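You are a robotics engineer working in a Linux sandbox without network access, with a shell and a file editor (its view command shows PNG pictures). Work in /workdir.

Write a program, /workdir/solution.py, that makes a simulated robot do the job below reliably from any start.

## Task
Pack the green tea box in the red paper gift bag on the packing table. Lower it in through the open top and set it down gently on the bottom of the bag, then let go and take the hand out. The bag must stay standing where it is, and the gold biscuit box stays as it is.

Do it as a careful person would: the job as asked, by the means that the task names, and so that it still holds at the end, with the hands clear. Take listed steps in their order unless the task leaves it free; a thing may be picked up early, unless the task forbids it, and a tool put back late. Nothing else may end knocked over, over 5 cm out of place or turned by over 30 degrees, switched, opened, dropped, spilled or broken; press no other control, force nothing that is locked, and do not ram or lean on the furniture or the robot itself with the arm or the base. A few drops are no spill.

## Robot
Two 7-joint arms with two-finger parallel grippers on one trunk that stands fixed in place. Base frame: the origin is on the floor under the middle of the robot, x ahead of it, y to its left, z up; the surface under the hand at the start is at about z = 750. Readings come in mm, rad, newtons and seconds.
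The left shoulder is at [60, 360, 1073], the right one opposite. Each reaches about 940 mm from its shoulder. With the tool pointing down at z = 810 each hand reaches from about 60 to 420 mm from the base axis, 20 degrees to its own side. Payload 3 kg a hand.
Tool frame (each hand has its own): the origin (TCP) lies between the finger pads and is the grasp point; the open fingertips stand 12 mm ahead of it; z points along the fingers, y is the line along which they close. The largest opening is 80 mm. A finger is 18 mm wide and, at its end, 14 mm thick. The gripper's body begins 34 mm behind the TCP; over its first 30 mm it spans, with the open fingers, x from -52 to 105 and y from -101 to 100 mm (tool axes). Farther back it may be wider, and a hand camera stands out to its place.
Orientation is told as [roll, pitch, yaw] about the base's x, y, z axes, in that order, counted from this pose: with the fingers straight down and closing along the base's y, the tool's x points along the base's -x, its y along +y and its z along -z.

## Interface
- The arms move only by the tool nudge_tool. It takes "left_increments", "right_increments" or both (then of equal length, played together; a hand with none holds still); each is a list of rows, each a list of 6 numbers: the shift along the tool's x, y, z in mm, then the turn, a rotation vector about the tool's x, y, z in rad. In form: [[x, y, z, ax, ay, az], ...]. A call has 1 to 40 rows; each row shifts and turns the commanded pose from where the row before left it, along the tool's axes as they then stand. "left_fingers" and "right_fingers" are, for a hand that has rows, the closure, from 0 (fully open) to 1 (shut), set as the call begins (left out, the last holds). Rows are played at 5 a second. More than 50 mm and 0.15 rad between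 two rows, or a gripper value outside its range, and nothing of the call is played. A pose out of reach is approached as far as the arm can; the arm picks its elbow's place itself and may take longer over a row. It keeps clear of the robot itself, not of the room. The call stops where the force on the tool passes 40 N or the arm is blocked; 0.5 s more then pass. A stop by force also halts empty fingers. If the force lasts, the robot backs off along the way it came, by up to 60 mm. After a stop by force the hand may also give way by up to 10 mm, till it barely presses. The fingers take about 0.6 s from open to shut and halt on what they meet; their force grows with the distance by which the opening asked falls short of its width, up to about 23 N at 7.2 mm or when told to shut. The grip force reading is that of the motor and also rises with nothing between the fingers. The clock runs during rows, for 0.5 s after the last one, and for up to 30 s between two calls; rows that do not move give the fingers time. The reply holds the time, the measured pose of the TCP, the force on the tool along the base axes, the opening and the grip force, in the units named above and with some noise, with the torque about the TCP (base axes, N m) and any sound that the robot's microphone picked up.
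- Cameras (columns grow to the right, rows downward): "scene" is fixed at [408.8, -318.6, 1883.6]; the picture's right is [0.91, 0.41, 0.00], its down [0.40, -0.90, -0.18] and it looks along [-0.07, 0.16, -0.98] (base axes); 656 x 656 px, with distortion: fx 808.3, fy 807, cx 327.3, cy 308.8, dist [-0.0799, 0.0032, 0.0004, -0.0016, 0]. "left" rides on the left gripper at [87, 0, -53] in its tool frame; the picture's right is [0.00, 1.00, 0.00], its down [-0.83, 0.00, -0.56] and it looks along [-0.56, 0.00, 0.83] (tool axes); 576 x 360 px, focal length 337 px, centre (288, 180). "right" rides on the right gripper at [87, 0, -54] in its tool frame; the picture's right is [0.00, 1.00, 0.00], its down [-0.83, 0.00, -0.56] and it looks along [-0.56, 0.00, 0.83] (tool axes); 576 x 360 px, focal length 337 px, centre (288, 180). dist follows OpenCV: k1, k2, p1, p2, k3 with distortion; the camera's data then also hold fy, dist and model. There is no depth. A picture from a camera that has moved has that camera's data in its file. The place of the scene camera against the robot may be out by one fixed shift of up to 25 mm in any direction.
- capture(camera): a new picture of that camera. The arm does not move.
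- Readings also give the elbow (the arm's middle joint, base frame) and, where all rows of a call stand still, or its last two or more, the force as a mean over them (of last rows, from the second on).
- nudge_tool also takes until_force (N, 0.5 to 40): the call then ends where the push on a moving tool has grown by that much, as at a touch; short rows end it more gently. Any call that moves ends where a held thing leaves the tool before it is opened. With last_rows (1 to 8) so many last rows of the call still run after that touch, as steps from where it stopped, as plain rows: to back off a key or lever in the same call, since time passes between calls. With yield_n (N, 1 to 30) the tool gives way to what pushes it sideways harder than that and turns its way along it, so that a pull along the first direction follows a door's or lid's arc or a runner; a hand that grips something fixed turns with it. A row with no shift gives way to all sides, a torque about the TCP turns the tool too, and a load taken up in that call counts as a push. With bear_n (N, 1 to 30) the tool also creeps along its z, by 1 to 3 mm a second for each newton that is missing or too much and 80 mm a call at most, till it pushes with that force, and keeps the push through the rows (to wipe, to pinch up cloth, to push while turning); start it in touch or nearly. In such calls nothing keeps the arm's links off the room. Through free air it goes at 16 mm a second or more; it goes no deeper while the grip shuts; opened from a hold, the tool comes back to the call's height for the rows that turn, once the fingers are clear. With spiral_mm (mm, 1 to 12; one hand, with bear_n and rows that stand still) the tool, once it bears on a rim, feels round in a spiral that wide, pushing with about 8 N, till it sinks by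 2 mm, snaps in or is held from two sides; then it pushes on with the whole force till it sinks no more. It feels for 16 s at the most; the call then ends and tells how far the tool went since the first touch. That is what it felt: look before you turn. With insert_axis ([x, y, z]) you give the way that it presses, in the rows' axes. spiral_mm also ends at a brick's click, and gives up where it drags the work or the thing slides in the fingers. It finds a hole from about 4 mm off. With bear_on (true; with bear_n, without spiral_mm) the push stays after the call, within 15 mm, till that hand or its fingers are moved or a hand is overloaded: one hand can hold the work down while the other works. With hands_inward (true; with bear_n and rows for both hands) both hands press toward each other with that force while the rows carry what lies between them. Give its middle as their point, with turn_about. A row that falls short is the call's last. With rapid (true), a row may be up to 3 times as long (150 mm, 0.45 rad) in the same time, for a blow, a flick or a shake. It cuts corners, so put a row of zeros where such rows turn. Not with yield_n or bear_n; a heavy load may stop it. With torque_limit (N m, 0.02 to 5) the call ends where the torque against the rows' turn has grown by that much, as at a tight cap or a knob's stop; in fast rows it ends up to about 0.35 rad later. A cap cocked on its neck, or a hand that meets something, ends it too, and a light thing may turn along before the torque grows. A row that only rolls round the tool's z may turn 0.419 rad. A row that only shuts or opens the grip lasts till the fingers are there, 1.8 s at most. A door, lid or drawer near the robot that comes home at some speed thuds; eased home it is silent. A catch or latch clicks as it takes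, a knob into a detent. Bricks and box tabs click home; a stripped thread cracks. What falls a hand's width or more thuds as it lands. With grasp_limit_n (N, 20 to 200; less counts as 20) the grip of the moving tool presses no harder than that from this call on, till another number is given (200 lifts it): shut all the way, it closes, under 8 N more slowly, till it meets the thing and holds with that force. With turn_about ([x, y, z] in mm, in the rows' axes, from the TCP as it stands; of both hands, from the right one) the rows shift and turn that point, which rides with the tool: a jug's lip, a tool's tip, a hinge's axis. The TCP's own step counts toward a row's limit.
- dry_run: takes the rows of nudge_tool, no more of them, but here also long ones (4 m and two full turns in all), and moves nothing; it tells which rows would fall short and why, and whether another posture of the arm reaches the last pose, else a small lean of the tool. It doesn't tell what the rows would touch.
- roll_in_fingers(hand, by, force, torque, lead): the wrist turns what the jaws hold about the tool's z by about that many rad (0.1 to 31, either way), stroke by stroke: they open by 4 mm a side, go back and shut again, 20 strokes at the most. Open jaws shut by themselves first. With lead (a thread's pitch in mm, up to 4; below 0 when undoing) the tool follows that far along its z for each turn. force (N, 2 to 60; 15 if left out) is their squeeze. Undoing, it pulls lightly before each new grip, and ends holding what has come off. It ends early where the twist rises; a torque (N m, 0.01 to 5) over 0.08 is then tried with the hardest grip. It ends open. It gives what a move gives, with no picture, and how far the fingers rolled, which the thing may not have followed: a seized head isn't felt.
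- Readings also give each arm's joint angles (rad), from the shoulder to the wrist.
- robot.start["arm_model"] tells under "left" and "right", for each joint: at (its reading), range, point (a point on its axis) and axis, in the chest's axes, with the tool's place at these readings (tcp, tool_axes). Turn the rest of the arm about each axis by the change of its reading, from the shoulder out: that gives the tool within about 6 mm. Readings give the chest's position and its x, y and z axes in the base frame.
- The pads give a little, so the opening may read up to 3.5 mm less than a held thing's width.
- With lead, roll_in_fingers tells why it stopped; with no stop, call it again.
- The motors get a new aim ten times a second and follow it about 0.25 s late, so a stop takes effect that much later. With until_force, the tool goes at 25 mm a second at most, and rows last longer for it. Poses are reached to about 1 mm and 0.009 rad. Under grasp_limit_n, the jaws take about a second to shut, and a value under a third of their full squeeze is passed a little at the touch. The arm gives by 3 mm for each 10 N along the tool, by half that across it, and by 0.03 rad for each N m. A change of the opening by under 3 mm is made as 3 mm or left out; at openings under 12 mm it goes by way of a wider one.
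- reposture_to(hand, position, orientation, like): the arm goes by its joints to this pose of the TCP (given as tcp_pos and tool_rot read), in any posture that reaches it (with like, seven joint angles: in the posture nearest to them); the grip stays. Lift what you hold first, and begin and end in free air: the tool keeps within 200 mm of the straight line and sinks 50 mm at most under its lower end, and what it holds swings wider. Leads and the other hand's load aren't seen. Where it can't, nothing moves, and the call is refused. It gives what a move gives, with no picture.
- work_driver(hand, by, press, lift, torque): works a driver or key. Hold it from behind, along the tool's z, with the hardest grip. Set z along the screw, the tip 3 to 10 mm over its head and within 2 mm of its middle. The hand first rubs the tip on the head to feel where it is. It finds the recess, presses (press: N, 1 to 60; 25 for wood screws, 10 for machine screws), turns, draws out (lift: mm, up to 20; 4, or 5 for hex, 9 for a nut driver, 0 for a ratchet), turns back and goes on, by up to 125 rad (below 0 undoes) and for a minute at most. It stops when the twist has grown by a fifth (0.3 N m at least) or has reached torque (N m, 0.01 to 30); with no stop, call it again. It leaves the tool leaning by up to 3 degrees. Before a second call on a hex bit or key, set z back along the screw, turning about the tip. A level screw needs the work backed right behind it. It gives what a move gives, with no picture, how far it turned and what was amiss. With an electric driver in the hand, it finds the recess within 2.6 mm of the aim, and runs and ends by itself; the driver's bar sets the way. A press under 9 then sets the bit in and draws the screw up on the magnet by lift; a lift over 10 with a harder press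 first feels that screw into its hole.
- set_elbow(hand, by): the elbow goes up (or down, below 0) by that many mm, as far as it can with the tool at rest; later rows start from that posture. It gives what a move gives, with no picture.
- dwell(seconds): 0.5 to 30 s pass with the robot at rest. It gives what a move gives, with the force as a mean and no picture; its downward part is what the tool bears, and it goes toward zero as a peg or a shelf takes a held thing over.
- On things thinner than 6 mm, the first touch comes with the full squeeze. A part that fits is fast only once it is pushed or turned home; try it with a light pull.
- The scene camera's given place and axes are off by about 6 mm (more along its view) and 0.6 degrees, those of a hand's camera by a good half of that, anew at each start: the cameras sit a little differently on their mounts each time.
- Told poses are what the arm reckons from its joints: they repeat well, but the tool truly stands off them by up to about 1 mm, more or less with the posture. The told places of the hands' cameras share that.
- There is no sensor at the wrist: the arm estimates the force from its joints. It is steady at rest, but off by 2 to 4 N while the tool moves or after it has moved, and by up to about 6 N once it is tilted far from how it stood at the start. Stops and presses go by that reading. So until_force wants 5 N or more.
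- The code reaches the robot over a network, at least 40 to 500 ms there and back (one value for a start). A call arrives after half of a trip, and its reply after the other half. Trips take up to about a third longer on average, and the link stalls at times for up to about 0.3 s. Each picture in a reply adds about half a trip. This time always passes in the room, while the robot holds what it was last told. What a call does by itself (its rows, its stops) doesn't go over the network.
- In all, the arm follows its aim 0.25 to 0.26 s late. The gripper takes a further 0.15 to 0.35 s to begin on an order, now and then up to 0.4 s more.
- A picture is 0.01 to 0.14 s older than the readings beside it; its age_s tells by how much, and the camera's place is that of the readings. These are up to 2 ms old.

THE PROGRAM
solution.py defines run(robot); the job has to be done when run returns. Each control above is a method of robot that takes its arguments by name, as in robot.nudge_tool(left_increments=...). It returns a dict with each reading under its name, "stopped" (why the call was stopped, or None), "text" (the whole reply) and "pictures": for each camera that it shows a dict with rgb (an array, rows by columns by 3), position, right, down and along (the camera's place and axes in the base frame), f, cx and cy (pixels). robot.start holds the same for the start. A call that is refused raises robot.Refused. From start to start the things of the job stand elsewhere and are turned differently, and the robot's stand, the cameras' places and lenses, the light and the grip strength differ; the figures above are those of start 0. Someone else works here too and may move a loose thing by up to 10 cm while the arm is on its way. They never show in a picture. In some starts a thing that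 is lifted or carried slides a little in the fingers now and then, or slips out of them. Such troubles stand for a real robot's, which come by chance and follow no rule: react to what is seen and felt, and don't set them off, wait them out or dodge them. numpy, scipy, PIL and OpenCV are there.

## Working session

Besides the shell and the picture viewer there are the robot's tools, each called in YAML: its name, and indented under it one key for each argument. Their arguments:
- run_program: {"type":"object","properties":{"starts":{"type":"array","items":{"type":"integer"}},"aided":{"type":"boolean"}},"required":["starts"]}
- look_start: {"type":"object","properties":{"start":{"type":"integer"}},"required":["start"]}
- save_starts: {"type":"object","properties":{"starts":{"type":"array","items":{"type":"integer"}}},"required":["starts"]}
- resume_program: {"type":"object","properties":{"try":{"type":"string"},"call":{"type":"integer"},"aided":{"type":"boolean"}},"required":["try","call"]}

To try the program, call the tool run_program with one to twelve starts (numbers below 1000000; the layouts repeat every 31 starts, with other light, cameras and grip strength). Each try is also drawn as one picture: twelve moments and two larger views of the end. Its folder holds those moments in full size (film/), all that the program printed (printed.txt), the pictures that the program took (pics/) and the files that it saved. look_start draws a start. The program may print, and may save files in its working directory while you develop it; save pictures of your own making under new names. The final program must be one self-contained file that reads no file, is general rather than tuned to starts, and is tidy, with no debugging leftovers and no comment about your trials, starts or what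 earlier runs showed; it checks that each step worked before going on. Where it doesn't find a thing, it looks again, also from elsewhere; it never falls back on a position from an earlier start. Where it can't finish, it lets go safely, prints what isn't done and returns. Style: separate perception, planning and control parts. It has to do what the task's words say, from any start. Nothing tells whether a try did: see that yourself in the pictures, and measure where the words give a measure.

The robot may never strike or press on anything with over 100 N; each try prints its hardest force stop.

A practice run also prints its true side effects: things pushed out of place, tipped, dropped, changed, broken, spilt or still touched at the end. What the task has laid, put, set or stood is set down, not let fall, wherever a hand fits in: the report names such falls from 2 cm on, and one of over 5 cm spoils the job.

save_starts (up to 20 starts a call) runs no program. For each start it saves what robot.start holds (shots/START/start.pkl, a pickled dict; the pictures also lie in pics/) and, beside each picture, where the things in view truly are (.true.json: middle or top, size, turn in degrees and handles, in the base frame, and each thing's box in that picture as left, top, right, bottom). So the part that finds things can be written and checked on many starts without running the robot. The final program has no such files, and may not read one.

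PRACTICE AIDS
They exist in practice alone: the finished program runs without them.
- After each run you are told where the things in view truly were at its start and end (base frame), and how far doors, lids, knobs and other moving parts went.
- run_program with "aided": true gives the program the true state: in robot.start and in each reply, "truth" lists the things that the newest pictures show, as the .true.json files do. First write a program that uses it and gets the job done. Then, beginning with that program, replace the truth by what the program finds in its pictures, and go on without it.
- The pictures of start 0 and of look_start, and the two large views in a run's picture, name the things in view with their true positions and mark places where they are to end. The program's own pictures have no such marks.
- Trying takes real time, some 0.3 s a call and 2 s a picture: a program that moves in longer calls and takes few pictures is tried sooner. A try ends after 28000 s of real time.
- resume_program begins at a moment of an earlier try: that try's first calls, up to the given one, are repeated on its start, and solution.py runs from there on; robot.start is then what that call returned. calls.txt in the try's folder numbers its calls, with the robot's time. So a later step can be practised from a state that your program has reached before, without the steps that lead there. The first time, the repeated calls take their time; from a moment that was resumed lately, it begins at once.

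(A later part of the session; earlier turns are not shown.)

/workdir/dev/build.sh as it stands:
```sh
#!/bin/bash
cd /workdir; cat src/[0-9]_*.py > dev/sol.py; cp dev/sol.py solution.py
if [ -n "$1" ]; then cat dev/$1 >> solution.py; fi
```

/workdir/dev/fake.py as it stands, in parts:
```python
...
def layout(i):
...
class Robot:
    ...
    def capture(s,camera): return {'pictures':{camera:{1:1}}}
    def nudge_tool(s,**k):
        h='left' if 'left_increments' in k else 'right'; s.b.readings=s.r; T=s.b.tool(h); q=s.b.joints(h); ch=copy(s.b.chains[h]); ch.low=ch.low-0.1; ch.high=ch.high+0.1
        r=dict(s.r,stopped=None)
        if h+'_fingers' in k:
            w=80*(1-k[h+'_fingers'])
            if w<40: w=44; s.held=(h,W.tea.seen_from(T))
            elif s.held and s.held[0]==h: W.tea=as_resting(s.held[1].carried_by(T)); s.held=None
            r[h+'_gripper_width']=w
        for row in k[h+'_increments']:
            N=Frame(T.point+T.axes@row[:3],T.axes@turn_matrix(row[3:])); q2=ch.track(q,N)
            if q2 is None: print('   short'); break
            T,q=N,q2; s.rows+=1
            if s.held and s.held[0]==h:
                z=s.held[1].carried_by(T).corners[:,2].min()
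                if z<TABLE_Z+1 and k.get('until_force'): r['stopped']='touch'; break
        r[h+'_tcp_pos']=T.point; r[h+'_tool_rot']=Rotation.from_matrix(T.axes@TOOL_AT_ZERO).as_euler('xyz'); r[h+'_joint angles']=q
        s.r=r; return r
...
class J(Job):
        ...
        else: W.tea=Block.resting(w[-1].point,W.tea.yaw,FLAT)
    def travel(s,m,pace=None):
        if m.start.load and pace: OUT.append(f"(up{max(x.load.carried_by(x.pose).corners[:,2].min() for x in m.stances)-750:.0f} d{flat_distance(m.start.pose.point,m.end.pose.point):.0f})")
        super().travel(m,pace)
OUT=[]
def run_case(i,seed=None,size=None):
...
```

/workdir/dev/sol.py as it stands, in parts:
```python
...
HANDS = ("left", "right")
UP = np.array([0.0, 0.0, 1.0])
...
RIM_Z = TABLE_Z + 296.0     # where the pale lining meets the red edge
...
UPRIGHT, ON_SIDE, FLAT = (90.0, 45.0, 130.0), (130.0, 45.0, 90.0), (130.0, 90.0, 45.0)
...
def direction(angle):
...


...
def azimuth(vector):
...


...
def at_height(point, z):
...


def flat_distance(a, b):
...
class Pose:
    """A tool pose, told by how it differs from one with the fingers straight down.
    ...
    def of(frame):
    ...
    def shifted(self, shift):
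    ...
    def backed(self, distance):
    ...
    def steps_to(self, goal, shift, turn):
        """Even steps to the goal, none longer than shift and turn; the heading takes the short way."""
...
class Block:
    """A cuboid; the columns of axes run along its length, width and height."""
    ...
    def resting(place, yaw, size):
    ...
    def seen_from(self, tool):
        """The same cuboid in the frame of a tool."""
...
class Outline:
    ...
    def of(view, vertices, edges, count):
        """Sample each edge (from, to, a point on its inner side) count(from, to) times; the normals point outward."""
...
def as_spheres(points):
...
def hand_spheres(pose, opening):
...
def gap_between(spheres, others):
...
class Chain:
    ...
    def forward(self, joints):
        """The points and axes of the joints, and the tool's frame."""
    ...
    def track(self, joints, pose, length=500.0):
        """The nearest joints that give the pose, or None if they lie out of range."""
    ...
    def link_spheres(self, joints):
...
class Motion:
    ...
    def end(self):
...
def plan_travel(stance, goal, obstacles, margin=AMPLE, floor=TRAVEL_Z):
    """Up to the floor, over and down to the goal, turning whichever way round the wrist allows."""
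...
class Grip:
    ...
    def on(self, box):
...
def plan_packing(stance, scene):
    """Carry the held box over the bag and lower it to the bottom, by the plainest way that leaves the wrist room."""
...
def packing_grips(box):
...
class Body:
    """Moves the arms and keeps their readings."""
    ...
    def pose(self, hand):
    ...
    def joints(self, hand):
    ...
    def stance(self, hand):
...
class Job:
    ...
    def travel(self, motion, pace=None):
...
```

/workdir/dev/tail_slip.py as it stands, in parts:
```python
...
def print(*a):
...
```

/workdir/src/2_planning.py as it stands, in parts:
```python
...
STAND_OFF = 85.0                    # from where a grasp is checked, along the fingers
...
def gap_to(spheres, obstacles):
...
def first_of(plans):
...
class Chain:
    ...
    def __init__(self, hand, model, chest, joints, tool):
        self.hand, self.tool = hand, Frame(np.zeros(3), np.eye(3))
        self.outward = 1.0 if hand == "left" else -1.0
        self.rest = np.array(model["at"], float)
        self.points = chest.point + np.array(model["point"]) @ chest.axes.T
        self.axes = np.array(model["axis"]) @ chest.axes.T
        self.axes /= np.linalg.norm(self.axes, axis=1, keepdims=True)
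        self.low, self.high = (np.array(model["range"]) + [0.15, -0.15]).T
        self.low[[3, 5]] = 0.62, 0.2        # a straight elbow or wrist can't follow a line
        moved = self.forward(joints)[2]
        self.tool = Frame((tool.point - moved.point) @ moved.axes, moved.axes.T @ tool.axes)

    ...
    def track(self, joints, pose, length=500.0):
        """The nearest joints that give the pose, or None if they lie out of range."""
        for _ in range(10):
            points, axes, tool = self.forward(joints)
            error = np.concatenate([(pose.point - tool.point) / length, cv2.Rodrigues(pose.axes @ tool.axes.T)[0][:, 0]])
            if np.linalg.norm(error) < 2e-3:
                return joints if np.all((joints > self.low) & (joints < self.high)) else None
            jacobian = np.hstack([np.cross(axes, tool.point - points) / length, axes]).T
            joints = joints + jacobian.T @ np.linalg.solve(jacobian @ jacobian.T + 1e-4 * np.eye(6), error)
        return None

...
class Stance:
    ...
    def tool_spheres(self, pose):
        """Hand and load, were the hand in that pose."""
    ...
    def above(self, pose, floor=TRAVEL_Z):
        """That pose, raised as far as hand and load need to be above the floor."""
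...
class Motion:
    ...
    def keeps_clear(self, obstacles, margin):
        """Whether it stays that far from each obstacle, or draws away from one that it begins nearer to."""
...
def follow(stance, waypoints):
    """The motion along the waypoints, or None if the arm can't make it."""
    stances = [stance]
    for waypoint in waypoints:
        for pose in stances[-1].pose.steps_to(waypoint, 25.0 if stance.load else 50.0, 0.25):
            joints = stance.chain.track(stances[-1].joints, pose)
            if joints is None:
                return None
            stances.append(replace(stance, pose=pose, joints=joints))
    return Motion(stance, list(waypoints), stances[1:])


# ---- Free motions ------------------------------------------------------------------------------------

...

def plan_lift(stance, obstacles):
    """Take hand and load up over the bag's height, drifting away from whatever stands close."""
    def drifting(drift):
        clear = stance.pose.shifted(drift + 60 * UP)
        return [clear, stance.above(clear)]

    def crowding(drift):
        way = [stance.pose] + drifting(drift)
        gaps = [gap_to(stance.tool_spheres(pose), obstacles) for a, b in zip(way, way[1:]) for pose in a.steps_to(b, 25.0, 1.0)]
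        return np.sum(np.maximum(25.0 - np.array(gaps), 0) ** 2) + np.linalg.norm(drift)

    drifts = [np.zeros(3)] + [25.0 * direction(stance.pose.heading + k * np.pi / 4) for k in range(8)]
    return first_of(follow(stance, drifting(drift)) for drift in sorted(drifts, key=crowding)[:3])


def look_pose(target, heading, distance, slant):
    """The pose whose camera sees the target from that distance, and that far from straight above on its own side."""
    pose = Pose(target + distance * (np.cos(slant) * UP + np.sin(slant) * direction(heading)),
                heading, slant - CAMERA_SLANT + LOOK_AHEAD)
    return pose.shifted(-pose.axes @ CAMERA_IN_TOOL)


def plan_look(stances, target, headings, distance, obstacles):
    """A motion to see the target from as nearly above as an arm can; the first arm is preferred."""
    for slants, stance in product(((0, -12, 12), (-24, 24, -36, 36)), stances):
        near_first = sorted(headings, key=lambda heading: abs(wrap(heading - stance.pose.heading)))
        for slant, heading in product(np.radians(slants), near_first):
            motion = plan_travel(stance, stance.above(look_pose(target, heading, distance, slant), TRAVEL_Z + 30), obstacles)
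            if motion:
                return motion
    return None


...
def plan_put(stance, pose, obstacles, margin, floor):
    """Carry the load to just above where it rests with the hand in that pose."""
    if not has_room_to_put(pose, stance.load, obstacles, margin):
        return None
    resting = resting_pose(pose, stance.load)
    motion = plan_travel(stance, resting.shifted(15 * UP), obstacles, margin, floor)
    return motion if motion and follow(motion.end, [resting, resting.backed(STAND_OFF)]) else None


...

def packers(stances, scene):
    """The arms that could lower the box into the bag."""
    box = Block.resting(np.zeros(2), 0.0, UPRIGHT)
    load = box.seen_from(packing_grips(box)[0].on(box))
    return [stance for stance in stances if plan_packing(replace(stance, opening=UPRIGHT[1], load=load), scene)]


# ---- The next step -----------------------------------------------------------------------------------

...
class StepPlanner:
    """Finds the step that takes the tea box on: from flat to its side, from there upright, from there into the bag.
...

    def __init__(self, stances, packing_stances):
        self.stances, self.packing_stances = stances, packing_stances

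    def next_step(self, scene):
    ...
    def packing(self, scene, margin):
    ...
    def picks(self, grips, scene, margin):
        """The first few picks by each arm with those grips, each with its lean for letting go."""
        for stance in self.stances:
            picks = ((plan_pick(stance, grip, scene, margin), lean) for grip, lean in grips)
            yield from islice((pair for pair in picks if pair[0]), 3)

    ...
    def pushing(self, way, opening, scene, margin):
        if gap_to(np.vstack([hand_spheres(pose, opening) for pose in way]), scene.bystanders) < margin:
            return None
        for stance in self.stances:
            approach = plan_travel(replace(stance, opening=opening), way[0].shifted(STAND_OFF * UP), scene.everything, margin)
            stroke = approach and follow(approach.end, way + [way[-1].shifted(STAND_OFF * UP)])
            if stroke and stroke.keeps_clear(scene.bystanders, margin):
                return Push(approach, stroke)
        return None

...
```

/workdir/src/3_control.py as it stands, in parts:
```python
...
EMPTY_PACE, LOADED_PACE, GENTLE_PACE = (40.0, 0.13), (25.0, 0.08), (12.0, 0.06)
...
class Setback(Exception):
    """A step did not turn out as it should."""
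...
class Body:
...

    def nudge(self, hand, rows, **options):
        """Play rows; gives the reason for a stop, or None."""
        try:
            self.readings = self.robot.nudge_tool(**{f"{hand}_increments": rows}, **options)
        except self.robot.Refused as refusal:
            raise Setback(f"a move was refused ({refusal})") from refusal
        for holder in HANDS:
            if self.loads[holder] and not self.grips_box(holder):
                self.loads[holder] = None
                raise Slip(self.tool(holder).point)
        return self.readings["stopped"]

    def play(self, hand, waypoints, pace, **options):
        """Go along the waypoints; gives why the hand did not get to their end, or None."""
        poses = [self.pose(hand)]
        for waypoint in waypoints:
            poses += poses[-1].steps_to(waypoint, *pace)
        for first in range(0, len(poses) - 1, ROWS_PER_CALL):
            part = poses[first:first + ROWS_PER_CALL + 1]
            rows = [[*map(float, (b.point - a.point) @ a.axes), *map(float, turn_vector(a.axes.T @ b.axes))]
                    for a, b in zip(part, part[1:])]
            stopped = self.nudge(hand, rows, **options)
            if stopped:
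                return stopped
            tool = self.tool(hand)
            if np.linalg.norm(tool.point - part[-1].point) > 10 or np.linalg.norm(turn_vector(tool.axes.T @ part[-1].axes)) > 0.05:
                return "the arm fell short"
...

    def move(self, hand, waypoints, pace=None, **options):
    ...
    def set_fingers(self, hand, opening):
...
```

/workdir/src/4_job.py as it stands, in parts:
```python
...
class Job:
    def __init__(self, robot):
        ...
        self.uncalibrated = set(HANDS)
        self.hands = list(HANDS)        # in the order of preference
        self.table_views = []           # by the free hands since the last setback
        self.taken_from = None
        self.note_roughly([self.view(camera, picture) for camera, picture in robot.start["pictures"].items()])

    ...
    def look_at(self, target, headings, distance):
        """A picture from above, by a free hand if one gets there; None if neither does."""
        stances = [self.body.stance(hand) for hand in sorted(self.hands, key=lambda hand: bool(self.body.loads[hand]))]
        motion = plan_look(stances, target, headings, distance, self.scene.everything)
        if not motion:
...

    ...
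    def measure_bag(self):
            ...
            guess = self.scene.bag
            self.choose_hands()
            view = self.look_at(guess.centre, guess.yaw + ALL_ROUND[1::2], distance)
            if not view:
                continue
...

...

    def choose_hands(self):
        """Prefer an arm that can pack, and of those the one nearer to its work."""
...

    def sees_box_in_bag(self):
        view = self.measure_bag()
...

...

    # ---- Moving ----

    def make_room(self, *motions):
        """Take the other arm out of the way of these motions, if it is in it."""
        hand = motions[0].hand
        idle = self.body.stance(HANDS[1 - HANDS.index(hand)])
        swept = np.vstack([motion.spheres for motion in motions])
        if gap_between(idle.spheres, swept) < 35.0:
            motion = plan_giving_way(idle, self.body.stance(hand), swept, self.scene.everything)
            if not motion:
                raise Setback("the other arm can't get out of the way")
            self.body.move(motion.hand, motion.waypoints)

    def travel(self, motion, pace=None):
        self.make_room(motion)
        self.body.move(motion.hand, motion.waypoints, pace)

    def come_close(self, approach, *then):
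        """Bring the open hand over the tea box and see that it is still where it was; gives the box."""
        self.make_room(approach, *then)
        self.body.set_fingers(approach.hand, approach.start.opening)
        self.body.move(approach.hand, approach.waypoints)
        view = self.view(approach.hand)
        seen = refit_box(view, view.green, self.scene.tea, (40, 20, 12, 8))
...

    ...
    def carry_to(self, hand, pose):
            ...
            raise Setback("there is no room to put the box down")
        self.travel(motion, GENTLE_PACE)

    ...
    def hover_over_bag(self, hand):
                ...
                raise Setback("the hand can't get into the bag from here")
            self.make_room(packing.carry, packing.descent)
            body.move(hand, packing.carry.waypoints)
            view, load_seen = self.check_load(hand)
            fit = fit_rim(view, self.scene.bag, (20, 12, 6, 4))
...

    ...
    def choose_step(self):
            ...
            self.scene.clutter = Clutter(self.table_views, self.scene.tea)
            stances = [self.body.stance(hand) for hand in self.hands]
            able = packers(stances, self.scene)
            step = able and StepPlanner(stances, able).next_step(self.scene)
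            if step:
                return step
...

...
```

```bash
cd /workdir && cat > dev/tail_x.py <<'E'

np.set_printoptions(suppress=True, linewidth=200, precision=2)
def run(robot):
    job = Job(robot); body = job.body; hand = "left"
    def rep(tag):
        r = body.readings; print(tag, r["time"], body.pose(hand).point, body.joints(hand), r[hand + "_elbow"], body.chains[hand].forward(body.joints(hand))[0][3], r["text"][-160:].replace("\n", " | ") if "elbow" == tag else "")
    def elbow(by):
        body.readings = robot.set_elbow(hand=hand, by=by); rep("elbow")
    rep("start")
    for p, hd, ln in (((774, 322, 1193), 45, -26), ((758, 181, 1178), 90, -26), ((500, 500, 1200), -120, 22), ((400, 100, 1200), -10, 22)):
        m = plan_travel(body.stance(hand), Pose(np.array(p, float), np.radians(hd), np.radians(ln)), [])
        if not m: print("no plan"); continue
        job.travel(m); print("predicted", m.end.joints); rep("moved")
        elbow(300)
    elbow(-60); elbow(20); elbow(300)
E
bash dev/build.sh tail_x.py
```

```text
(no output)
```

run_program:
  starts: [1]
  aided: true

```text
start 1: the program ran to its end; ended at 32 s after 9 calls; force stops 0; side effects: none; picture: runs/028_start1/film.png
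truly, at the start (base frame, mm): tea box middle [813.0, 361.0, 815.0], turned -135.0 degrees; red gift bag middle [743.0, 35.0, 883.0]; red cord middle [701.0, 83.0, 1009.0]
truly, at the end (base frame, mm): tea box middle [813.0, 361.0, 815.0], turned -135.0 degrees; red gift bag middle [743.0, 35.0, 883.0]; red cord middle [701.0, 83.0, 1009.0]
start 0.0 [ 465.9  321.3 1278.2] [ 0.02 -0.45  0.05  1.99  0.02  1.59  0.07] [-2.9, 357.1, 1394.1] [  -3.07  357.05 1393.43] 
predicted [ 0.07  0.33  0.08  1.41 -0.42  1.15 -2.09]
moved 8.8 [ 774.1  321.8 1193.4] [ 0.06  0.33  0.1   1.41 -0.43  1.15 -2.08] [239.9, 342.1, 1344.9] [ 239.83  341.69 1345.  ] 
elbow 9.8 [ 774.   321.7 1193.6] [ 0.06  0.33  0.1   1.41 -0.43  1.15 -2.08] [239.9, 342.1, 1344.9] [ 239.83  341.69 1345.  ] 24, 0.024, 1.623, 0.417] | right_elbow: [72.1, -345.9, 1399.1] | chest position: [-0.0, 0.1, 1073.0] | chest axes: [[1.0, 0.0, 0.0], [0.0, 1.0, 0.0], [0.0, 0.0, 1.0]]
no plan
predicted [-0.29 -0.47  0.06  2.3  -0.29  1.06  0.93]
moved 16.9 [ 500.8  500.7 1199.3] [-0.31 -0.47  0.08  2.3  -0.28  1.05  0.92] [-5.0, 332.9, 1392.1] [  -4.27  332.85 1392.04] 
elbow 17.9 [ 500.9  500.6 1199.2] [-0.31 -0.47  0.08  2.3  -0.28  1.05  0.92] [-4.0, 333.1, 1391.9] [  -4.27  332.85 1392.04] 24, 0.024, 1.623, 0.417] | right_elbow: [72.1, -345.9, 1399.1] | chest position: [-0.0, 0.1, 1073.0] | chest axes: [[1.0, 0.0, 0.0], [0.0, 1.0, 0.0], [0.0, 0.0, 1.0]]
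predicted [ 1.34 -0.24 -0.67  1.9   0.04  1.76 -2.62]
moved 26.2 [ 399.5  100.2 1201.6] [ 1.31 -0.24 -0.65  1.91  0.04  1.76 -2.62] [105.0, 385.1, 1395.0] [ 105.13  385.27 1395.47] 
elbow 27.2 [ 399.6  100.4 1201.3] [ 1.31 -0.24 -0.65  1.91  0.04  1.76 -2.62] [105.0, 385.1, 1395.0] [ 105.13  385.27 1395.47] 24, 0.024, 1.623, 0.417] | right_elbow: [72.1, -345.9, 1399.1] | chest position: [-0.0, 0.1, 1073.0] | chest axes: [[1.0, 0.0, 0.0], [0.0, 1.0, 0.0], [0.0, 0.0, 1.0]]
elbow 29.1 [ 399.8  100.1 1201.3] [ 2.09 -0.7  -1.13  1.89 -0.31  1.83 -2.21] [211.9, 476.0, 1338.0] [ 211.78  476.05 1337.91] 024, 1.621, 0.417] | right_elbow: [72.1, -345.9, 1399.1] | chest position: [0.1, 0.1, 1073.0] | chest axes: [[1.0, -0.0001, 0.0], [0.0001, 1.0, 0.0], [0.0, 0.0, 1.0]]
elbow 30.2 [ 399.9  100.2 1201.2] [ 2.01 -0.6  -1.11  1.9  -0.25  1.8  -2.29] [190.1, 464.1, 1354.3] [ 190.42  463.69 1353.92] 3, 0.417] | right_elbow: [72.1, -345.9, 1399.1] | chest position: [-0.1, -0.0, 1073.0] | chest axes: [[1.0, 0.0, 0.0001], [0.0, 1.0, 0.0001], [-0.0001, -0.0001, 1.0]]
elbow 31.7 [ 399.9  100.1 1201.1] [ 1.54 -0.3  -0.84  1.91 -0.01  1.76 -2.56] [120.0, 402.0, 1391.0] [ 119.96  402.07 1391.28] 4, 1.623, 0.417] | right_elbow: [72.1, -345.9, 1399.1] | chest position: [-0.0, -0.0, 1073.0] | chest axes: [[1.0, 0.0, 0.0], [0.0, 1.0, 0.0001], [0.0, -0.0001, 1.0]]
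```

```bash
cd /workdir && export OMP_NUM_THREADS=1 OPENBLAS_NUM_THREADS=1; cat > /tmp/d1.py <<'E'
import sys; sys.path.insert(0,'dev')
from fake import *
np.set_printoptions(precision=2)
def null(ch,q):
    p,a,t=ch.forward(q); J=np.hstack([np.cross(a,t.point-p)/500,a]).T; return np.linalg.svd(J)[2][-1]
for i,h in ((1,'left'),(3,'left'),(4,'right'),(7,'right'),(28,'left')):
    d,sc=layout(i); b=Body(Robot(d)); st=b.stance(h)
    box = Block.resting(np.zeros(2), 0.0, UPRIGHT); load = box.seen_from(packing_grips(box)[0].on(box)); st=replace(st,opening=45,load=load)
    pk=plan_packing(st,sc); e=pk.descent.end; rim=as_spheres(sc.bag.rim_points+4*UP); print(i,h,pk.entry)
    for sg in (1,-1):
        q=e.joints; n=null(e.chain,q); n*=sg*np.sign(n[2])
        for k in range(7):
            L=e.chain.link_spheres(q); g=[gap_between(L[j:j+1],rim) for j in range(len(L))]
            print('  ',q,np.round(g[6:]),'hand',round(gap_between(hand_spheres(e.pose,45),rim)))
            for _ in range(5):
                m=null(e.chain,q); n=m*np.sign(m@n); q=e.chain.track(q+0.08*n,e.pose)
                if q is None: break
            if q is None: break
E
python3 /tmp/d1.py
```

```text
1 left Entry(side=1, twist=np.float64(0.08726646259971647), ease=np.float64(0.3490658503988659))
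   [ 0.44  0.97  0.13  1.04 -0.19  1.52 -3.31] [125.  39.   1.   4.  -5.] hand 0
   [ 0.29  1.01  0.41  1.03 -0.41  1.55 -3.22] [133.  46.   1.   3.   2.] hand 0
   [ 0.15  1.09  0.68  1.01 -0.63  1.61 -3.14] [137.  50.   1.   2.   3.] hand 0
   [ 0.05  1.19  0.95  0.99 -0.87  1.7  -3.07] [139.  53.   1.   2.   3.] hand 0
   [-0.02  1.32  1.2   0.97 -1.11  1.8  -3.01] [138.  53.   1.   1.   2.] hand 0
   [-0.05  1.47  1.45  0.96 -1.36  1.92 -2.98] [136.  52.   1.   1.   2.] hand 0
   [ 0.44  0.97  0.13  1.04 -0.19  1.52 -3.31] [125.  39.   1.   4.  -5.] hand 0
   [ 0.61  0.97 -0.15  1.04  0.03  1.51 -3.4 ] [116.  31.   2.   6. -11.] hand 0
   [ 0.76  1.01 -0.42  1.04  0.24  1.52 -3.5 ] [106.  21.   3.   7. -17.] hand 0
3 left Entry(side=-1, twist=np.float64(0.08726646259971647), ease=np.float64(0.0))
   [ 0.77  0.42 -0.11  2.01  0.26  1.07 -2.79] [162.  87.   1.  -0.   2.] hand 0
   [ 0.51  0.42  0.16  2.01  0.14  1.05 -2.71] [159.  87.   3.   0.   4.] hand 0
   [ 0.26  0.45  0.43  2.02  0.01  1.04 -2.61] [153.  86.   4.  -0.   4.] hand 0
   [ 0.02  0.52  0.68  2.01 -0.14  1.05 -2.51] [145.  83.   7.   0.   6.] hand 0
   [-0.18  0.64  0.91  2.01 -0.32  1.09 -2.38] [134.  77.  10.   1.   5.] hand 0
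   [-0.34  0.8   1.1   1.99 -0.53  1.16 -2.23] [122.  67.  -0.   1.   5.] hand 0
   [-0.44  1.01  1.26  1.97 -0.75  1.28 -2.1 ] [110.  52.  -8.   4.   3.] hand 0
   [ 0.77  0.42 -0.11  2.01  0.26  1.07 -2.79] [162.  87.   1.  -0.   2.] hand 0
   [ 1.02  0.44 -0.38  2.    0.38  1.1  -2.87] [163.  85.   1.  -0.   1.] hand 0
   [ 1.26  0.51 -0.64  1.99  0.52  1.15 -2.96] [164.  82.   1.  -0.   0.] hand 0
   [ 1.47  0.62 -0.88  1.97  0.68  1.23 -3.07] [161.  76.  -0.  -1.  -2.] hand 0
   [ 1.64  0.79 -1.1   1.95  0.86  1.35 -3.17] [155.  67.  -0.  -1.  -2.] hand 0
   [ 1.74  1.   -1.28  1.93  1.04  1.52 -3.27] [146.  56.  -0.  -1.  -2.] hand 0
   [ 1.8   1.24 -1.43  1.91  1.22  1.71 -3.34] [135.  44.  -0.  -0.  -1.] hand 0
4 right Entry(side=-1, twist=np.float64(0.08726646259971647), ease=np.float64(0.0))
   [ 0.65  0.15 -0.51  2.44  0.21  0.95 -3.03] [175.  86.  -1.  -1.   0.] hand 0
   [ 0.37  0.13 -0.23  2.44  0.16  0.94 -2.99] [176.  88.  -1.  -0.   1.] hand 0
   [ 0.09  0.13  0.05  2.45  0.12  0.94 -2.95] [176.  89.  -1.  -0.   1.] hand 0
   [-0.19  0.14  0.32  2.45  0.07  0.93 -2.92] [176.  90.  -1.  -1.   1.] hand 0
   [-0.47  0.16  0.6   2.45  0.02  0.93 -2.88] [177.  91.  -1.  -1.   1.] hand 0
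   [-0.75  0.2   0.87  2.45 -0.06  0.93 -2.81] [176.  93.  -1.  -0.   2.] hand 0
   [-1.    0.3   1.11  2.44 -0.2   0.95 -2.71] [173.  93.  -1.  -1.   3.] hand 0
   [ 0.65  0.15 -0.51  2.44  0.21  0.95 -3.03] [175.  86.  -1.  -1.   0.] hand 0
   [ 0.93  0.19 -0.78  2.44  0.28  0.96 -3.08] [173.  83.  -1.  -0.   1.] hand 0
   [ 1.19  0.27 -1.04  2.43  0.39  0.99 -3.16] [169.  78.  -1.   0.   2.] hand 0
   [ 1.39  0.42 -1.24  2.42  0.57  1.07 -3.3 ] [160.  69.  -0.   2.  -5.] hand 0
   [ 1.5   0.65 -1.36  2.39  0.77  1.2  -3.45] [142.  53.   0.   5. -15.] hand 0
7 right Entry(side=1, twist=np.float64(0.08726646259971647), ease=np.float64(0.0))
   [ 0.82  0.4  -0.16  2.04  0.33  1.05 -2.72] [157.  86.   2.  -1.   3.] hand 0
   [ 0.56  0.4   0.11  2.04  0.21  1.02 -2.64] [154.  86.   3.  -0.   4.] hand 0
   [ 0.31  0.43  0.38  2.05  0.09  1.01 -2.55] [148.  84.   5.  -1.   4.] hand 0
   [ 0.06  0.49  0.63  2.05 -0.06  1.01 -2.45] [141.  82.   8.  -0.   5.] hand 0
   [-0.15  0.59  0.86  2.04 -0.24  1.03 -2.32] [133.  76.   5.   0.   5.] hand 0
   [-0.32  0.74  1.06  2.03 -0.45  1.08 -2.18] [124.  65.  -5.   2.   3.] hand 0
   [-0.43  0.94  1.22  2.01 -0.67  1.19 -2.03] [116.  51. -12.   5.   2.] hand 0
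   [ 0.82  0.4  -0.16  2.04  0.33  1.05 -2.72] [157.  86.   2.  -1.   3.] hand 0
   [ 1.07  0.44 -0.42  2.03  0.45  1.08 -2.81] [160.  85.   1.  -1.   2.] hand 0
   [ 1.31  0.51 -0.68  2.02  0.59  1.14 -2.9 ] [161.  83.   1.  -1.   1.] hand 0
   [ 1.52  0.63 -0.92  2.    0.75  1.23 -3.  ] [159.  78.  -0.  -1.  -1.] hand 0
   [ 1.67  0.81 -1.13  1.98  0.92  1.37 -3.1 ] [155.  70.  -0.  -1.  -3.] hand 0
   [ 1.77  1.03 -1.3   1.96  1.11  1.54 -3.19] [147.  59.  -1.  -1.  -3.] hand 0
   [ 1.82  1.27 -1.45  1.94  1.29  1.74 -3.25] [137.  48.  -1.  -1.  -3.] hand 0
28 left Entry(side=1, twist=np.float64(0.08726646259971647), ease=np.float64(0.0))
   [ 0.51  0.18 -0.17  2.38  0.21  0.95 -2.91] [175.  89.  -1.  -0.   1.] hand 0
   [ 0.23  0.17  0.11  2.39  0.15  0.95 -2.87] [175.  90.  -0.  -0.   2.] hand 0
   [-0.04  0.19  0.39  2.39  0.09  0.94 -2.82] [175.  91.  -1.  -0.   2.] hand 0
   [-0.32  0.22  0.66  2.39  0.01  0.94 -2.76] [174.  92.  -0.  -0.   3.] hand 0
   [-0.58  0.28  0.92  2.39 -0.1   0.94 -2.68] [171.  93.   0.  -0.   4.] hand 0
   [-0.8   0.41  1.13  2.38 -0.27  0.97 -2.55] [165.  91.   1.  -1.   5.] hand 0
   [-0.95  0.6   1.27  2.36 -0.49  1.04 -2.38] [152.  85.   4.  -1.   5.] hand 0
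   [ 0.51  0.18 -0.17  2.38  0.21  0.95 -2.91] [175.  89.  -1.  -0.   1.] hand 0
   [ 0.79  0.19 -0.44  2.38  0.27  0.97 -2.96] [174.  87.  -1.  -0.   1.] hand 0
   [ 1.07  0.23 -0.71  2.38  0.35  0.99 -3.02] [173.  85.  -0.   0.   1.] hand 0
   [ 1.32  0.31 -0.97  2.37  0.46  1.02 -3.11] [170.  81.  -0.   1.   2.] hand 0
   [ 1.53  0.46 -1.18  2.35  0.63  1.1  -3.23] [162.  71.  -0.   1.  -0.] hand 0
   [ 1.65  0.68 -1.32  2.33  0.82  1.24 -3.37] [148.  57.   0.   4. -10.] hand 0
   [ 1.71  0.94 -1.42  2.3   1.    1.42 -3.49] [126.  38.   1.   7. -17.] hand 0
```

```bash
cd /workdir && python3 - <<'E'
p='src/2_planning.py'; s=open(p).read()
s=s.replace('''# ---- Free motions ---''','''def repostured(stance, swivel):
    """The same pose, reached from the arm's plainest posture with the upper arm turned by swivel; or None."""
    chain = stance.chain
    joints = np.array([azimuth(stance.pose.point - chain.shoulder) - swivel, 0.0, swivel, 1.6, 0.0, 1.5, chain.middle[6]])
    motion = follow(replace(stance, pose=Pose.of(chain.forward(joints)[2]), joints=joints), [stance.pose])
    return motion and motion.end


# ---- Free motions ---''')
s=s.replace('''        self.low[[3, 5]] = 0.62''','''        self.middle = (self.low + self.high) / 2
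        self.low[[3, 5]] = 0.62''')
old=s[s.index("def plan_lift(stance, obstacles):"):s.index("def look_pose(")]
new='''def plan_lift(stance, obstacles):
    """Take hand and load up over the bag's height, drifting away from whatever stands close."""
    def drifting(drift):
        clear = stance.pose.shifted(drift + 60 * UP)
        return [clear, stance.above(clear)]

    def crowding(drift):
        way = [stance.pose] + drifting(drift)
        gaps = [gap_to(stance.tool_spheres(pose), obstacles) for a, b in zip(way, way[1:]) for pose in a.steps_to(b, 25.0, 1.0)]
        return np.sum(np.maximum(25.0 - np.array(gaps), 0) ** 2) + np.linalg.norm(drift)

    drifts = [np.zeros(3)] + [25.0 * direction(stance.pose.heading + k * np.pi / 4) for k in range(8)]
    return first_of(follow(stance, drifting(drift)) for drift in sorted(drifts, key=crowding)[:3])


'''
s=s.replace(old,new)
s=s.replace('''    motion = plan_travel(stance, resting.shifted(15 * UP), obstacles, margin, floor)
    return motion if motion and follow(motion.end, [resting, resting.backed(STAND_OFF)]) else None
''','''    motion = plan_travel(stance, resting.shifted(15 * UP), obstacles, margin, floor)
    return motion if motion and can_leave(replace(motion.end, load=None), [resting, resting.backed(STAND_OFF)]) else None
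''')
s=s.replace('''def plan_lift(stance''','''def can_leave(stance, way):
    """Whether the arm can go that way and then straight up."""
    return bool(follow(stance, way + [stance.above(way[-1])]))


def plan_lift(stance''')
s=s.replace('''            if stroke and stroke.keeps_clear(scene.bystanders, margin):''','''            if stroke and stroke.keeps_clear(scene.bystanders, margin) and can_leave(stroke.end, [stroke.end.pose]):''')
old=s[s.index("def packers(stances, scene):"):s.index("# ---- The next step")]
new='''def packing_hands(stances, scene):
    """The hands that could lower the box into the bag from one of these stances."""
    box = Block.resting(np.zeros(2), 0.0, UPRIGHT)
    load = box.seen_from(packing_grips(box)[0].on(box))
    return [hand for hand in HANDS if any(plan_packing(replace(stance, opening=UPRIGHT[1], load=load), scene)
                                          for stance in stances if stance.chain.hand == hand)]


'''
s=s.replace(old,new)
s=s.replace('''    def __init__(self, stances, packing_stances):
        self.stances, self.packing_stances = stances, packing_stances
''','''    def __init__(self, stances, packers):
        self.stances, self.packing_stances = stances, [stance for stance in stances if stance.chain.hand in packers]
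''')
s=s.replace('''        """The first few picks by each arm with those grips, each with its lean for letting go."""''','''        """The first few picks from each stance with those grips, each with its lean for letting go."""''')
s=s.replace('''            yield from islice((pair for pair in picks if pair[0]), 3)''','''            yield from islice((pair for pair in picks if pair[0]), 2)''')
s=s.replace('''as an arm can; the first arm is preferred."""''','''as an arm can; earlier stances are preferred."""''')
open(p,'w').write(s)

p='src/3_control.py'; s=open(p).read()
s=s.replace('''    def nudge(self, hand, rows, **options):
        """Play rows; gives the reason for a stop, or None."""
        try:
            self.readings = self.robot.nudge_tool(**{f"{hand}_increments": rows}, **options)
        except self.robot.Refused as refusal:
''','''    def command(self, control, **arguments):
        """Gives the reason for a stop, or None."""
        try:
            self.readings = control(**arguments)
        except self.robot.Refused as refusal:
''')
s=s.replace('''    def play(self, hand''','''    def nudge(self, hand, rows, **options):
        return self.command(self.robot.nudge_tool, **{f"{hand}_increments": rows}, **options)

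    def assume(self, stance):
        """Change to that posture of the arm; the hand ends where it is."""
        hand = stance.chain.hand
        if np.abs(stance.joints - self.joints(hand)).max() > 0.1:
            stopped = self.command(self.robot.reposture_to, hand=hand, like=stance.joints.tolist(),
                                   position=self.readings[f"{hand}_tcp_pos"], orientation=self.readings[f"{hand}_tool_rot"])
            if stopped:
                raise Setback(f"the {hand} arm did not change its posture ({stopped})")

    def play(self, hand''')
open(p,'w').write(s)

p='src/4_job.py'; s=open(p).read()
s=s.replace('''        self.hands = list(HANDS)        # in the order of preference
''','''        self.hands = list(HANDS)        # in the order of preference
        self.packers = []               # those that reach into the bag
''')
s=s.replace('''        stances = [self.body.stance(hand) for hand in sorted(self.hands, key=lambda hand: bool(self.body.loads[hand]))]
        motion = plan_look(stances, target''','''        stances = sorted(self.stances(), key=lambda stance: bool(stance.load))
        motion = plan_look(stances, target''')
old=s[s.index("    def choose_hands(self):"):s.index("    def sees_box_in_bag")]
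s=s.replace(old,'')
s=s.replace('''    # ---- Moving ----

''','''    # ---- Moving ----

    def stances(self):
        """How the arms stand, and then the other postures that a free arm could change to."""
        present = [self.body.stance(hand) for hand in self.hands]
        others = [repostured(stance, swivel) for stance in present for swivel in (0.0, 0.5, -0.5) if not stance.load]
        return present + [stance for stance in others if stance]

    def choose_hands(self):
        """Prefer an arm that can pack, and of those the one nearer to its work."""
        self.packers = packing_hands(self.stances(), self.scene)
        things = [thing.centre for thing in (self.scene.bag, self.scene.tea) if thing]
        self.hands.sort(key=lambda hand: (hand not in self.packers,
                                          max(flat_distance(self.body.chains[hand].shoulder, thing) for thing in things)))

''')
s=s.replace('''    def travel(self, motion, pace=None):
        self.make_room(motion)
        self.body.move(motion.hand, motion.waypoints, pace)
''','''    def travel(self, motion, *then, pace=None):
        self.make_room(motion, *then)
        self.body.assume(motion.start)
        self.body.move(motion.hand, motion.waypoints, pace)
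''')
s=s.replace('''        self.make_room(approach, *then)
        self.body.set_fingers(approach.hand, approach.start.opening)
        self.body.move(approach.hand, approach.waypoints)
''','''        self.body.set_fingers(approach.hand, approach.start.opening)
        self.travel(approach, *then)
''')
s=s.replace("self.travel(motion, GENTLE_PACE)","self.travel(motion, pace=GENTLE_PACE)")
s=s.replace('''            self.make_room(packing.carry, packing.descent)
            body.move(hand, packing.carry.waypoints)
''','''            self.travel(packing.carry, packing.descent)
''')
s=s.replace('''            stances = [self.body.stance(hand) for hand in self.hands]
            able = packers(stances, self.scene)
            step = able and StepPlanner(stances, able).next_step(self.scene)
''','''            self.choose_hands()
            step = self.packers and StepPlanner(self.stances(), self.packers).next_step(self.scene)
''')
open(p,'w').write(s)

p='dev/fake.py'; s=open(p).read()
s=s.replace('''    def travel(s,m,pace=None):''','''    def travel(s,m,*then,pace=None):''').replace("super().travel(m,pace)","super().travel(m,*then,pace=pace)")
s=s.replace('''    def nudge_tool(s,**k):''','''    def reposture_to(s,hand,like,position,orientation):
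        OUT.append(f"rep{np.abs(np.array(like)-s.r[hand+'_joint angles']).max():.1f}"); s.r=dict(s.r,stopped=None); s.r[hand+'_joint angles']=like; return s.r
    def nudge_tool(s,**k):''')
open(p,'w').write(s)
E
cat > dev/par.sh <<'E'
#!/bin/bash
# par.sh A M B args : two halves in parallel
cd /workdir; export OMP_NUM_THREADS=1 OPENBLAS_NUM_THREADS=1
a=$1; m=$2; b=$3; shift 3
timeout 560 python3 dev/fake.py $a-$m "$@" > /tmp/a.txt 2>&1 &
timeout 560 python3 dev/fake.py $m-$b "$@" > /tmp/b.txt 2>&1; wait; cat /tmp/a.txt /tmp/b.txt | cut -c1-330
E
bash dev/build.sh; time bash dev/par.sh 0 20 40
```

```text
 0 [333. -70.] y-90 h130: Pack r ln22 o28 w70 g24 3s | OK 8s
 1 [813. 361.] y45 h130: rep0.6 | Pack l ln22 o28 w70 g39 5s | rep0.7 | OK 12s
 2 [ 479. -167.] y-75 h130: Move r ln-50 o18 w70 g32 3s | (up20 d75) | Pack r ln22 o28 w70 g17 3s | OK 11s
 3 [629. 339.] y38 h130: Pack l ln22 o28 w70 g39 0s | OK 1s
 4 [454. -18.] y-41 h130: Pack r ln22 o28 w70 g37 2s | OK 5s
 5 [559. 332.] y30 h130: Pack l ln22 o28 w70 g23 0s | OK 1s
 6 [746.  35.] y-29 h130: Move r ln-20 o0 w70 g32 3s | (up20 d140) | Pack r ln22 o28 w70 g14 2s | OK 8s
 7 [378. 330.] y-90 h130: Pack r ln22 o28 w70 g17 0s | OK 1s
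 8 [397. -20.] y-90 h130: Pack r ln22 o28 w70 g28 2s | OK 5s
 9 [638. 140.] y-45 h130: Move r ln0 o0 w70 g53 3s | (up20 d77) | Pack r ln22 o28 w70 g27 2s | OK 8s
10 [731. 359.] y-70 h130: Pack l ln22 o28 w70 g17 0s | OK 1s
11 [ 453. -154.] y70 h130: Move r ln-35 o18 w70 g15 2s | (up20 d68) | Pack r ln22 o28 w70 g24 2s | rep0.3 | OK 7s
12 [470. -90.] y86 h130: Move r ln-20 o18 w54 g1 3s | (up20 d92) | Pack r ln22 o28 w70 g29 2s | OK 8s
13 [634.  85.] y37 h130: Pack r ln22 o28 w70 g36 2s | OK 5s
14 [480.  -5.] y32 h130: Pack r ln22 o28 w70 g54 2s | OK 5s
15 [582.  55.] y-56 h130: Pack r ln22 o28 w70 g27 2s | OK 5s
16 [584. 335.] y15 h130: Pack l ln22 o28 w54 g12 0s | OK 1s
17 [589. -96.] y69 h130: Move r ln-20 o18 w70 g13 3s | (up20 d42) | Pack r ln22 o28 w70 g31 2s | rep1.1 | OK 8s
18 [567.  50.] y-25 h130: Pack r ln22 o28 w70 g42 2s | OK 6s
19 [493. 326.] y-70 h130: Move l ln-35 o0 w70 g39 1s | (up20 d47) | Pack l ln22 o28 w70 g23 0s | OK 2s
20 [ 319. -120.] y-90 h130: Pack r ln22 o28 w70 g24 3s | rep0.3 | OK 7s
21 [566. 319.] y16 h130: Pack l ln22 o28 w70 g26 0s | OK 1s
22 [632.   4.] y43 h130: Pack r ln22 o28 w70 g28 3s | OK 8s
23 [591. 124.] y88 h130: Pack r ln22 o28 w70 g51 3s | OK 8s
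24 [515. 140.] y67 h130: Move l ln20 o0 w54 g9 1s | (up20 d110) | Pack l ln22 o28 w70 g56 0s | OK 2s
25 [356. 330.] y-90 h130: Pack r ln22 o28 w70 g27 1s | OK 1s
26 [331. -70.] y-90 h130: Pack r ln22 o28 w70 g24 3s | OK 7s
27 [ 314. -120.] y-90 h130: Pack r ln22 o28 w70 g24 2s | rep0.2 | OK 5s
28 [538. 642.] y-83 h130: Pack l ln22 o28 w70 g21 0s | OK 1s
29 [593. -32.] y65 h130: Pack r ln22 o28 w70 g21 2s | rep0.3 | OK 5s
30 [524. -60.] y-26 h130: Move r ln0 o-35 w70 g13 2s | (up20 d99) | Pack r ln22 o28 w70 g36 2s | OK 7s
31 [333. -70.] y-90 h130: Pack r ln22 o28 w70 g24 2s | OK 5s
32 [813. 361.] y45 h130: Pack l ln22 o28 w70 g39 2s | OK 7s
33 [ 479. -167.] y-75 h130: Move r ln-50 o18 w70 g32 2s | (up20 d75) | Pack r ln22 o28 w70 g17 2s | OK 8s
34 [629. 339.] y38 h130: Pack l ln22 o28 w70 g39 0s | OK 1s
35 [454. -18.] y-41 h130: Pack r ln22 o28 w70 g39 2s | OK 5s
36 [559. 332.] y30 h130: Pack l ln22 o28 w70 g23 0s | OK 1s
37 [746.  35.] y-29 h130: Move r ln-20 o0 w70 g32 3s | (up20 d140) | Pack r ln22 o28 w70 g14 2s | OK 8s
38 [378. 330.] y-90 h130: Setback: the other arm can't get out of the way. | Setback: the other arm can't get out of the way. | Setback: the other arm can't get out of the way. | Setback: the other arm can't get out of the way. | Setback: the other arm can't get out of the way. | Setback: the other arm can't get out of the way. 
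39 [397. -20.] y-90 h130: Pack r ln22 o28 w70 g28 2s | OK 5s
real	1m49.010s
user	3m21.221s
sys	0m0.957s
```

```bash
cd /workdir && export OMP_NUM_THREADS=1 OPENBLAS_NUM_THREADS=1; cat > /tmp/d1.py <<'E'
import sys; sys.path.insert(0,'dev')
from fake import *
np.set_printoptions(precision=2)
g=sol.plan_giving_way
def gw(idle,busy,swept,obs):
    r=g(idle,busy,swept,obs); print(idle.chain.hand,idle.pose.point,np.degrees(idle.pose.heading),idle.joints,'busy',busy.pose.point,busy.joints,gap_between(idle.spheres,swept),gap_between(idle.spheres,busy.spheres),r and r.end.pose.point)
    if not r:
        shoulder = idle.chain.shoulder; bearing = azimuth(idle.pose.point - shoulder)
        for sw in idle.chain.outward * np.radians(np.arange(0, 130, 20)):
            pose=Pose(at_height(shoulder, RIM_Z + 280) + 400 * direction(bearing + sw), idle.pose.heading + sw, 0.0); m=plan_travel(idle,pose,obs)
            print(np.degrees(sw),pose.point,m and (gap_between(m.end.spheres,swept),gap_between(m.spheres,busy.spheres)))
        sys.exit()
    return r
sol.plan_giving_way=gw
run_case(38)
E
python3 /tmp/d1.py
```

```text
right [ 477.2  -87.7 1315.6] 180.0 [ 0.48 -0.14  0.09  1.59  0.01  1.68  0.57] busy [ 384.3  355.7 1332.9] [ 0.09 -0.63 -0.05  1.99 -0.03  1.79  0.05] 10.703171257528602 253.96203340625897 [ 394.91 -141.4  1326.  ]
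left [ 555.14   46.87 1269.61] 176.7408434150741 [0.35 0.63 0.3  0.61 0.08 2.3  0.61] busy [ 394.91 -141.4  1326.  ] [ 0.48 -0.43  0.07  1.85  0.03  1.72  0.55] -88.25292103949613 99.3186815580139 None
0.0 [ 398.13  146.18 1326.  ] None
20.0 [ 450.87  274.69 1326.  ] None
40.0 [ 456.48  413.5  1326.  ] None
59.99999999999999 [ 414.27  545.85 1326.  ] None
80.0 [ 329.34  655.78 1326.  ] None
100.0 [ 211.93  730.04 1326.  ] None
119.99999999999999 [  76.21  759.66 1326.  ] None
```

```bash
cd /workdir && python3 - <<'E'
p='src/2_planning.py'; s=open(p).read()
s=s.replace('''        """The nearest joints that give the pose, or None if they lie out of range."""
        for _ in range(10):''','''        """The nearest joints that give the pose, or None."""
        for _ in range(10):''')
s=s.replace('''                return joints if np.all((joints > self.low) & (joints < self.high)) else None
''','''                return joints
''')
s=s.replace('''    stances = [stance]
    for waypoint in waypoints:''','''    low, high = np.minimum(stance.chain.low, stance.joints - 0.02), np.maximum(stance.chain.high, stance.joints + 0.02)
    stances = [stance]
    for waypoint in waypoints:''')
s=s.replace('''            if joints is None:
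                return None
            stances.append''','''            if joints is None or np.any((joints < low) | (joints > high)):
                return None
            stances.append''')
open(p,'w').write(s)
p='dev/fake.py'; s=open(p).read()
s=s.replace("if q2 is None: print","if q2 is None or np.any((q2<ch.low)|(q2>ch.high)): print")
open(p,'w').write(s)
E
bash dev/build.sh; python3 dev/fake.py 38-39;  time bash dev/par.sh 0 20 40 1 u
```

```text
38 [378. 330.] y-90 h130: Pack r ln22 o28 w70 g17 0s | OK 1s
 0 [353. -58.] y59 h130: Pack r ln22 o28 w70 g27 2s | OK 5s
 1 [736. 417.] y-45 h130: rep0.6 | Pack l ln22 o28 w70 g100 3s | rep1.8 | OK 9s
 2 [ 507. -140.] y-41 h130: Move r ln-35 o0 w70 g12 2s | (up20 d69) | Pack r ln22 o28 w70 g37 2s | rep0.1 | OK 7s
 3 [629. 384.] y73 h130: Pack l ln22 o28 w70 g78 0s | OK 1s
 4 [ 466. -104.] y87 h130: Move r ln-35 o18 w70 g22 2s | (up20 d85) | Pack r ln22 o28 w70 g35 2s | OK 8s
 5 [615. 375.] y39 h130: Pack l ln22 o28 w70 g50 0s | OK 1s
 6 [841.  63.] y49 h130: Move r ln35 o-35 w70 g0 30s | (up20 d236) | Pack r ln22 o28 w70 g41 3s | OK 37s
 7 [421. 362.] y67 h130: Pack l ln22 o28 w70 g24 0s | OK 1s
 8 [ 372. -105.] y47 h130: Move r ln0 o0 w70 g21 2s | (up20 d109) | Pack r ln22 o28 w70 g27 2s | OK 8s
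 9 [697. 116.] y-59 h130: Move l ln0 o0 w70 g73 5s | (up20 d119) | Pack r ln22 o28 w70 g16 2s | OK 11s
10 [736. 334.] y39 h130: Move l ln0 o18 w70 g30 5s | (up20 d94) | Move l ln-20 o0 w70 g40 4s | (up20 d0) | Pack l ln22 o28 w70 g15 0s | OK 9s
11 [ 465. -124.] y23 h130: Move r ln-20 o18 w70 g12 2s | (up20 d49) | Pack r ln22 o28 w70 g25 2s | OK 7s
12 [448.  -7.] y-55 h130: Pack r ln22 o28 w70 g10 2s | OK 5s
13 [647. 107.] y58 h130: Pack r ln22 o28 w70 g36 2s | OK 6s
14 [447. -74.] y79 h130: Move r ln0 o35 w70 g14 3s | (up20 d64) | Pack r ln22 o28 w70 g39 2s | rep0.5 | OK 8s
15 [546. -12.] y38 h130: Pack r ln22 o28 w70 g49 2s | OK 5s
16 [617. 330.] y24 h130: Pack l ln22 o28 w70 g27 0s | OK 1s
17 [629. -16.] y62 h130: Pack r ln22 o28 w54 g8 2s | OK 5s
18 [658.  76.] y-69 h130: Pack r ln22 o28 w70 g54 2s | OK 5s
19 [510. 300.] y10 h130: Setback: no arm finds a way to take the box into the bag. | Setback: no arm finds a way to take the box into the bag. | Setback: no arm finds a way to take the box into the bag. | Setback: no arm finds a way to take the box into the bag. | Setback: no arm finds a way to take the box into the bag. | Setba
20 [400. -86.] y-79 h130: Move r ln0 o35 w70 g25 2s | (up20 d31) | Pack r ln22 o28 w70 g22 2s | OK 7s
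21 [531. 263.] y-42 h130: Move l ln0 o0 w70 g13 3s | (up20 d21) | Pack l ln22 o28 w70 g45 0s | OK 3s
22 [661.  85.] y-29 h130: Pack r ln22 o28 w70 g73 2s | OK 6s
23 [660. 151.] y88 h130: Pack r ln22 o28 w70 g77 2s | rep0.4 | OK 6s
24 [482. 175.] y64 h130: Pack l ln22 o28 w70 g26 0s | OK 1s
25 [382. 352.] y-47 h130: Pack l ln22 o28 w70 g24 1s | rep0.4 | OK 1s
26 [351. -64.] y27 h130: Move r ln0 o0 w70 g26 2s | (up20 d125) | Pack r ln22 o28 w70 g37 2s | OK 7s
27 [ 338. -117.] y72 h130: Pack r ln22 o28 w70 g24 2s | OK 5s
28 [466. 630.] y-6 h130: Pack l ln22 o28 w70 g32 1s | rep1.1 | OK 1s
29 [590.  19.] y0 h130: Pack r ln22 o28 w70 g33 2s | OK 5s
30 [505. -68.] y-73 h130: Move r ln-20 o0 w70 g19 3s | (up20 d84) | Pack r ln22 o28 w70 g25 2s | OK 9s
31 [360. -53.] y35 h130: Pack r ln22 o28 w70 g23 2s | OK 5s
32 [838. 342.] y-61 h130: Pack l ln22 o28 w70 g47 2s | OK 8s
33 [453. -92.] y-42 h130: Pack r ln22 o28 w70 g16 2s | OK 6s
34 [539. 302.] y38 h130: Pack l ln22 o28 w70 g38 0s | OK 1s
35 [429.  41.] y1 h130: Pack r ln22 o28 w70 g32 2s | OK 5s
36 [586. 346.] y47 h130: Pack l ln22 o28 w70 g16 0s | OK 1s
37 [715. 118.] y-9 h130: Move r ln-20 o0 w70 g36 4s | (up20 d140) | Pack r ln22 o28 w70 g27 2s | OK 9s
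38 [425. 283.] y45 h130: Move l ln-20 o35 w54 g8 1s | rep0.6 | (up20 d75) | Pack l ln22 o28 w70 g30 0s | OK 2s
39 [364. -62.] y57 h130: Pack r ln22 o28 w70 g20 2s | OK 5s
real	2m43.497s
user	4m14.246s
sys	0m0.929s
```

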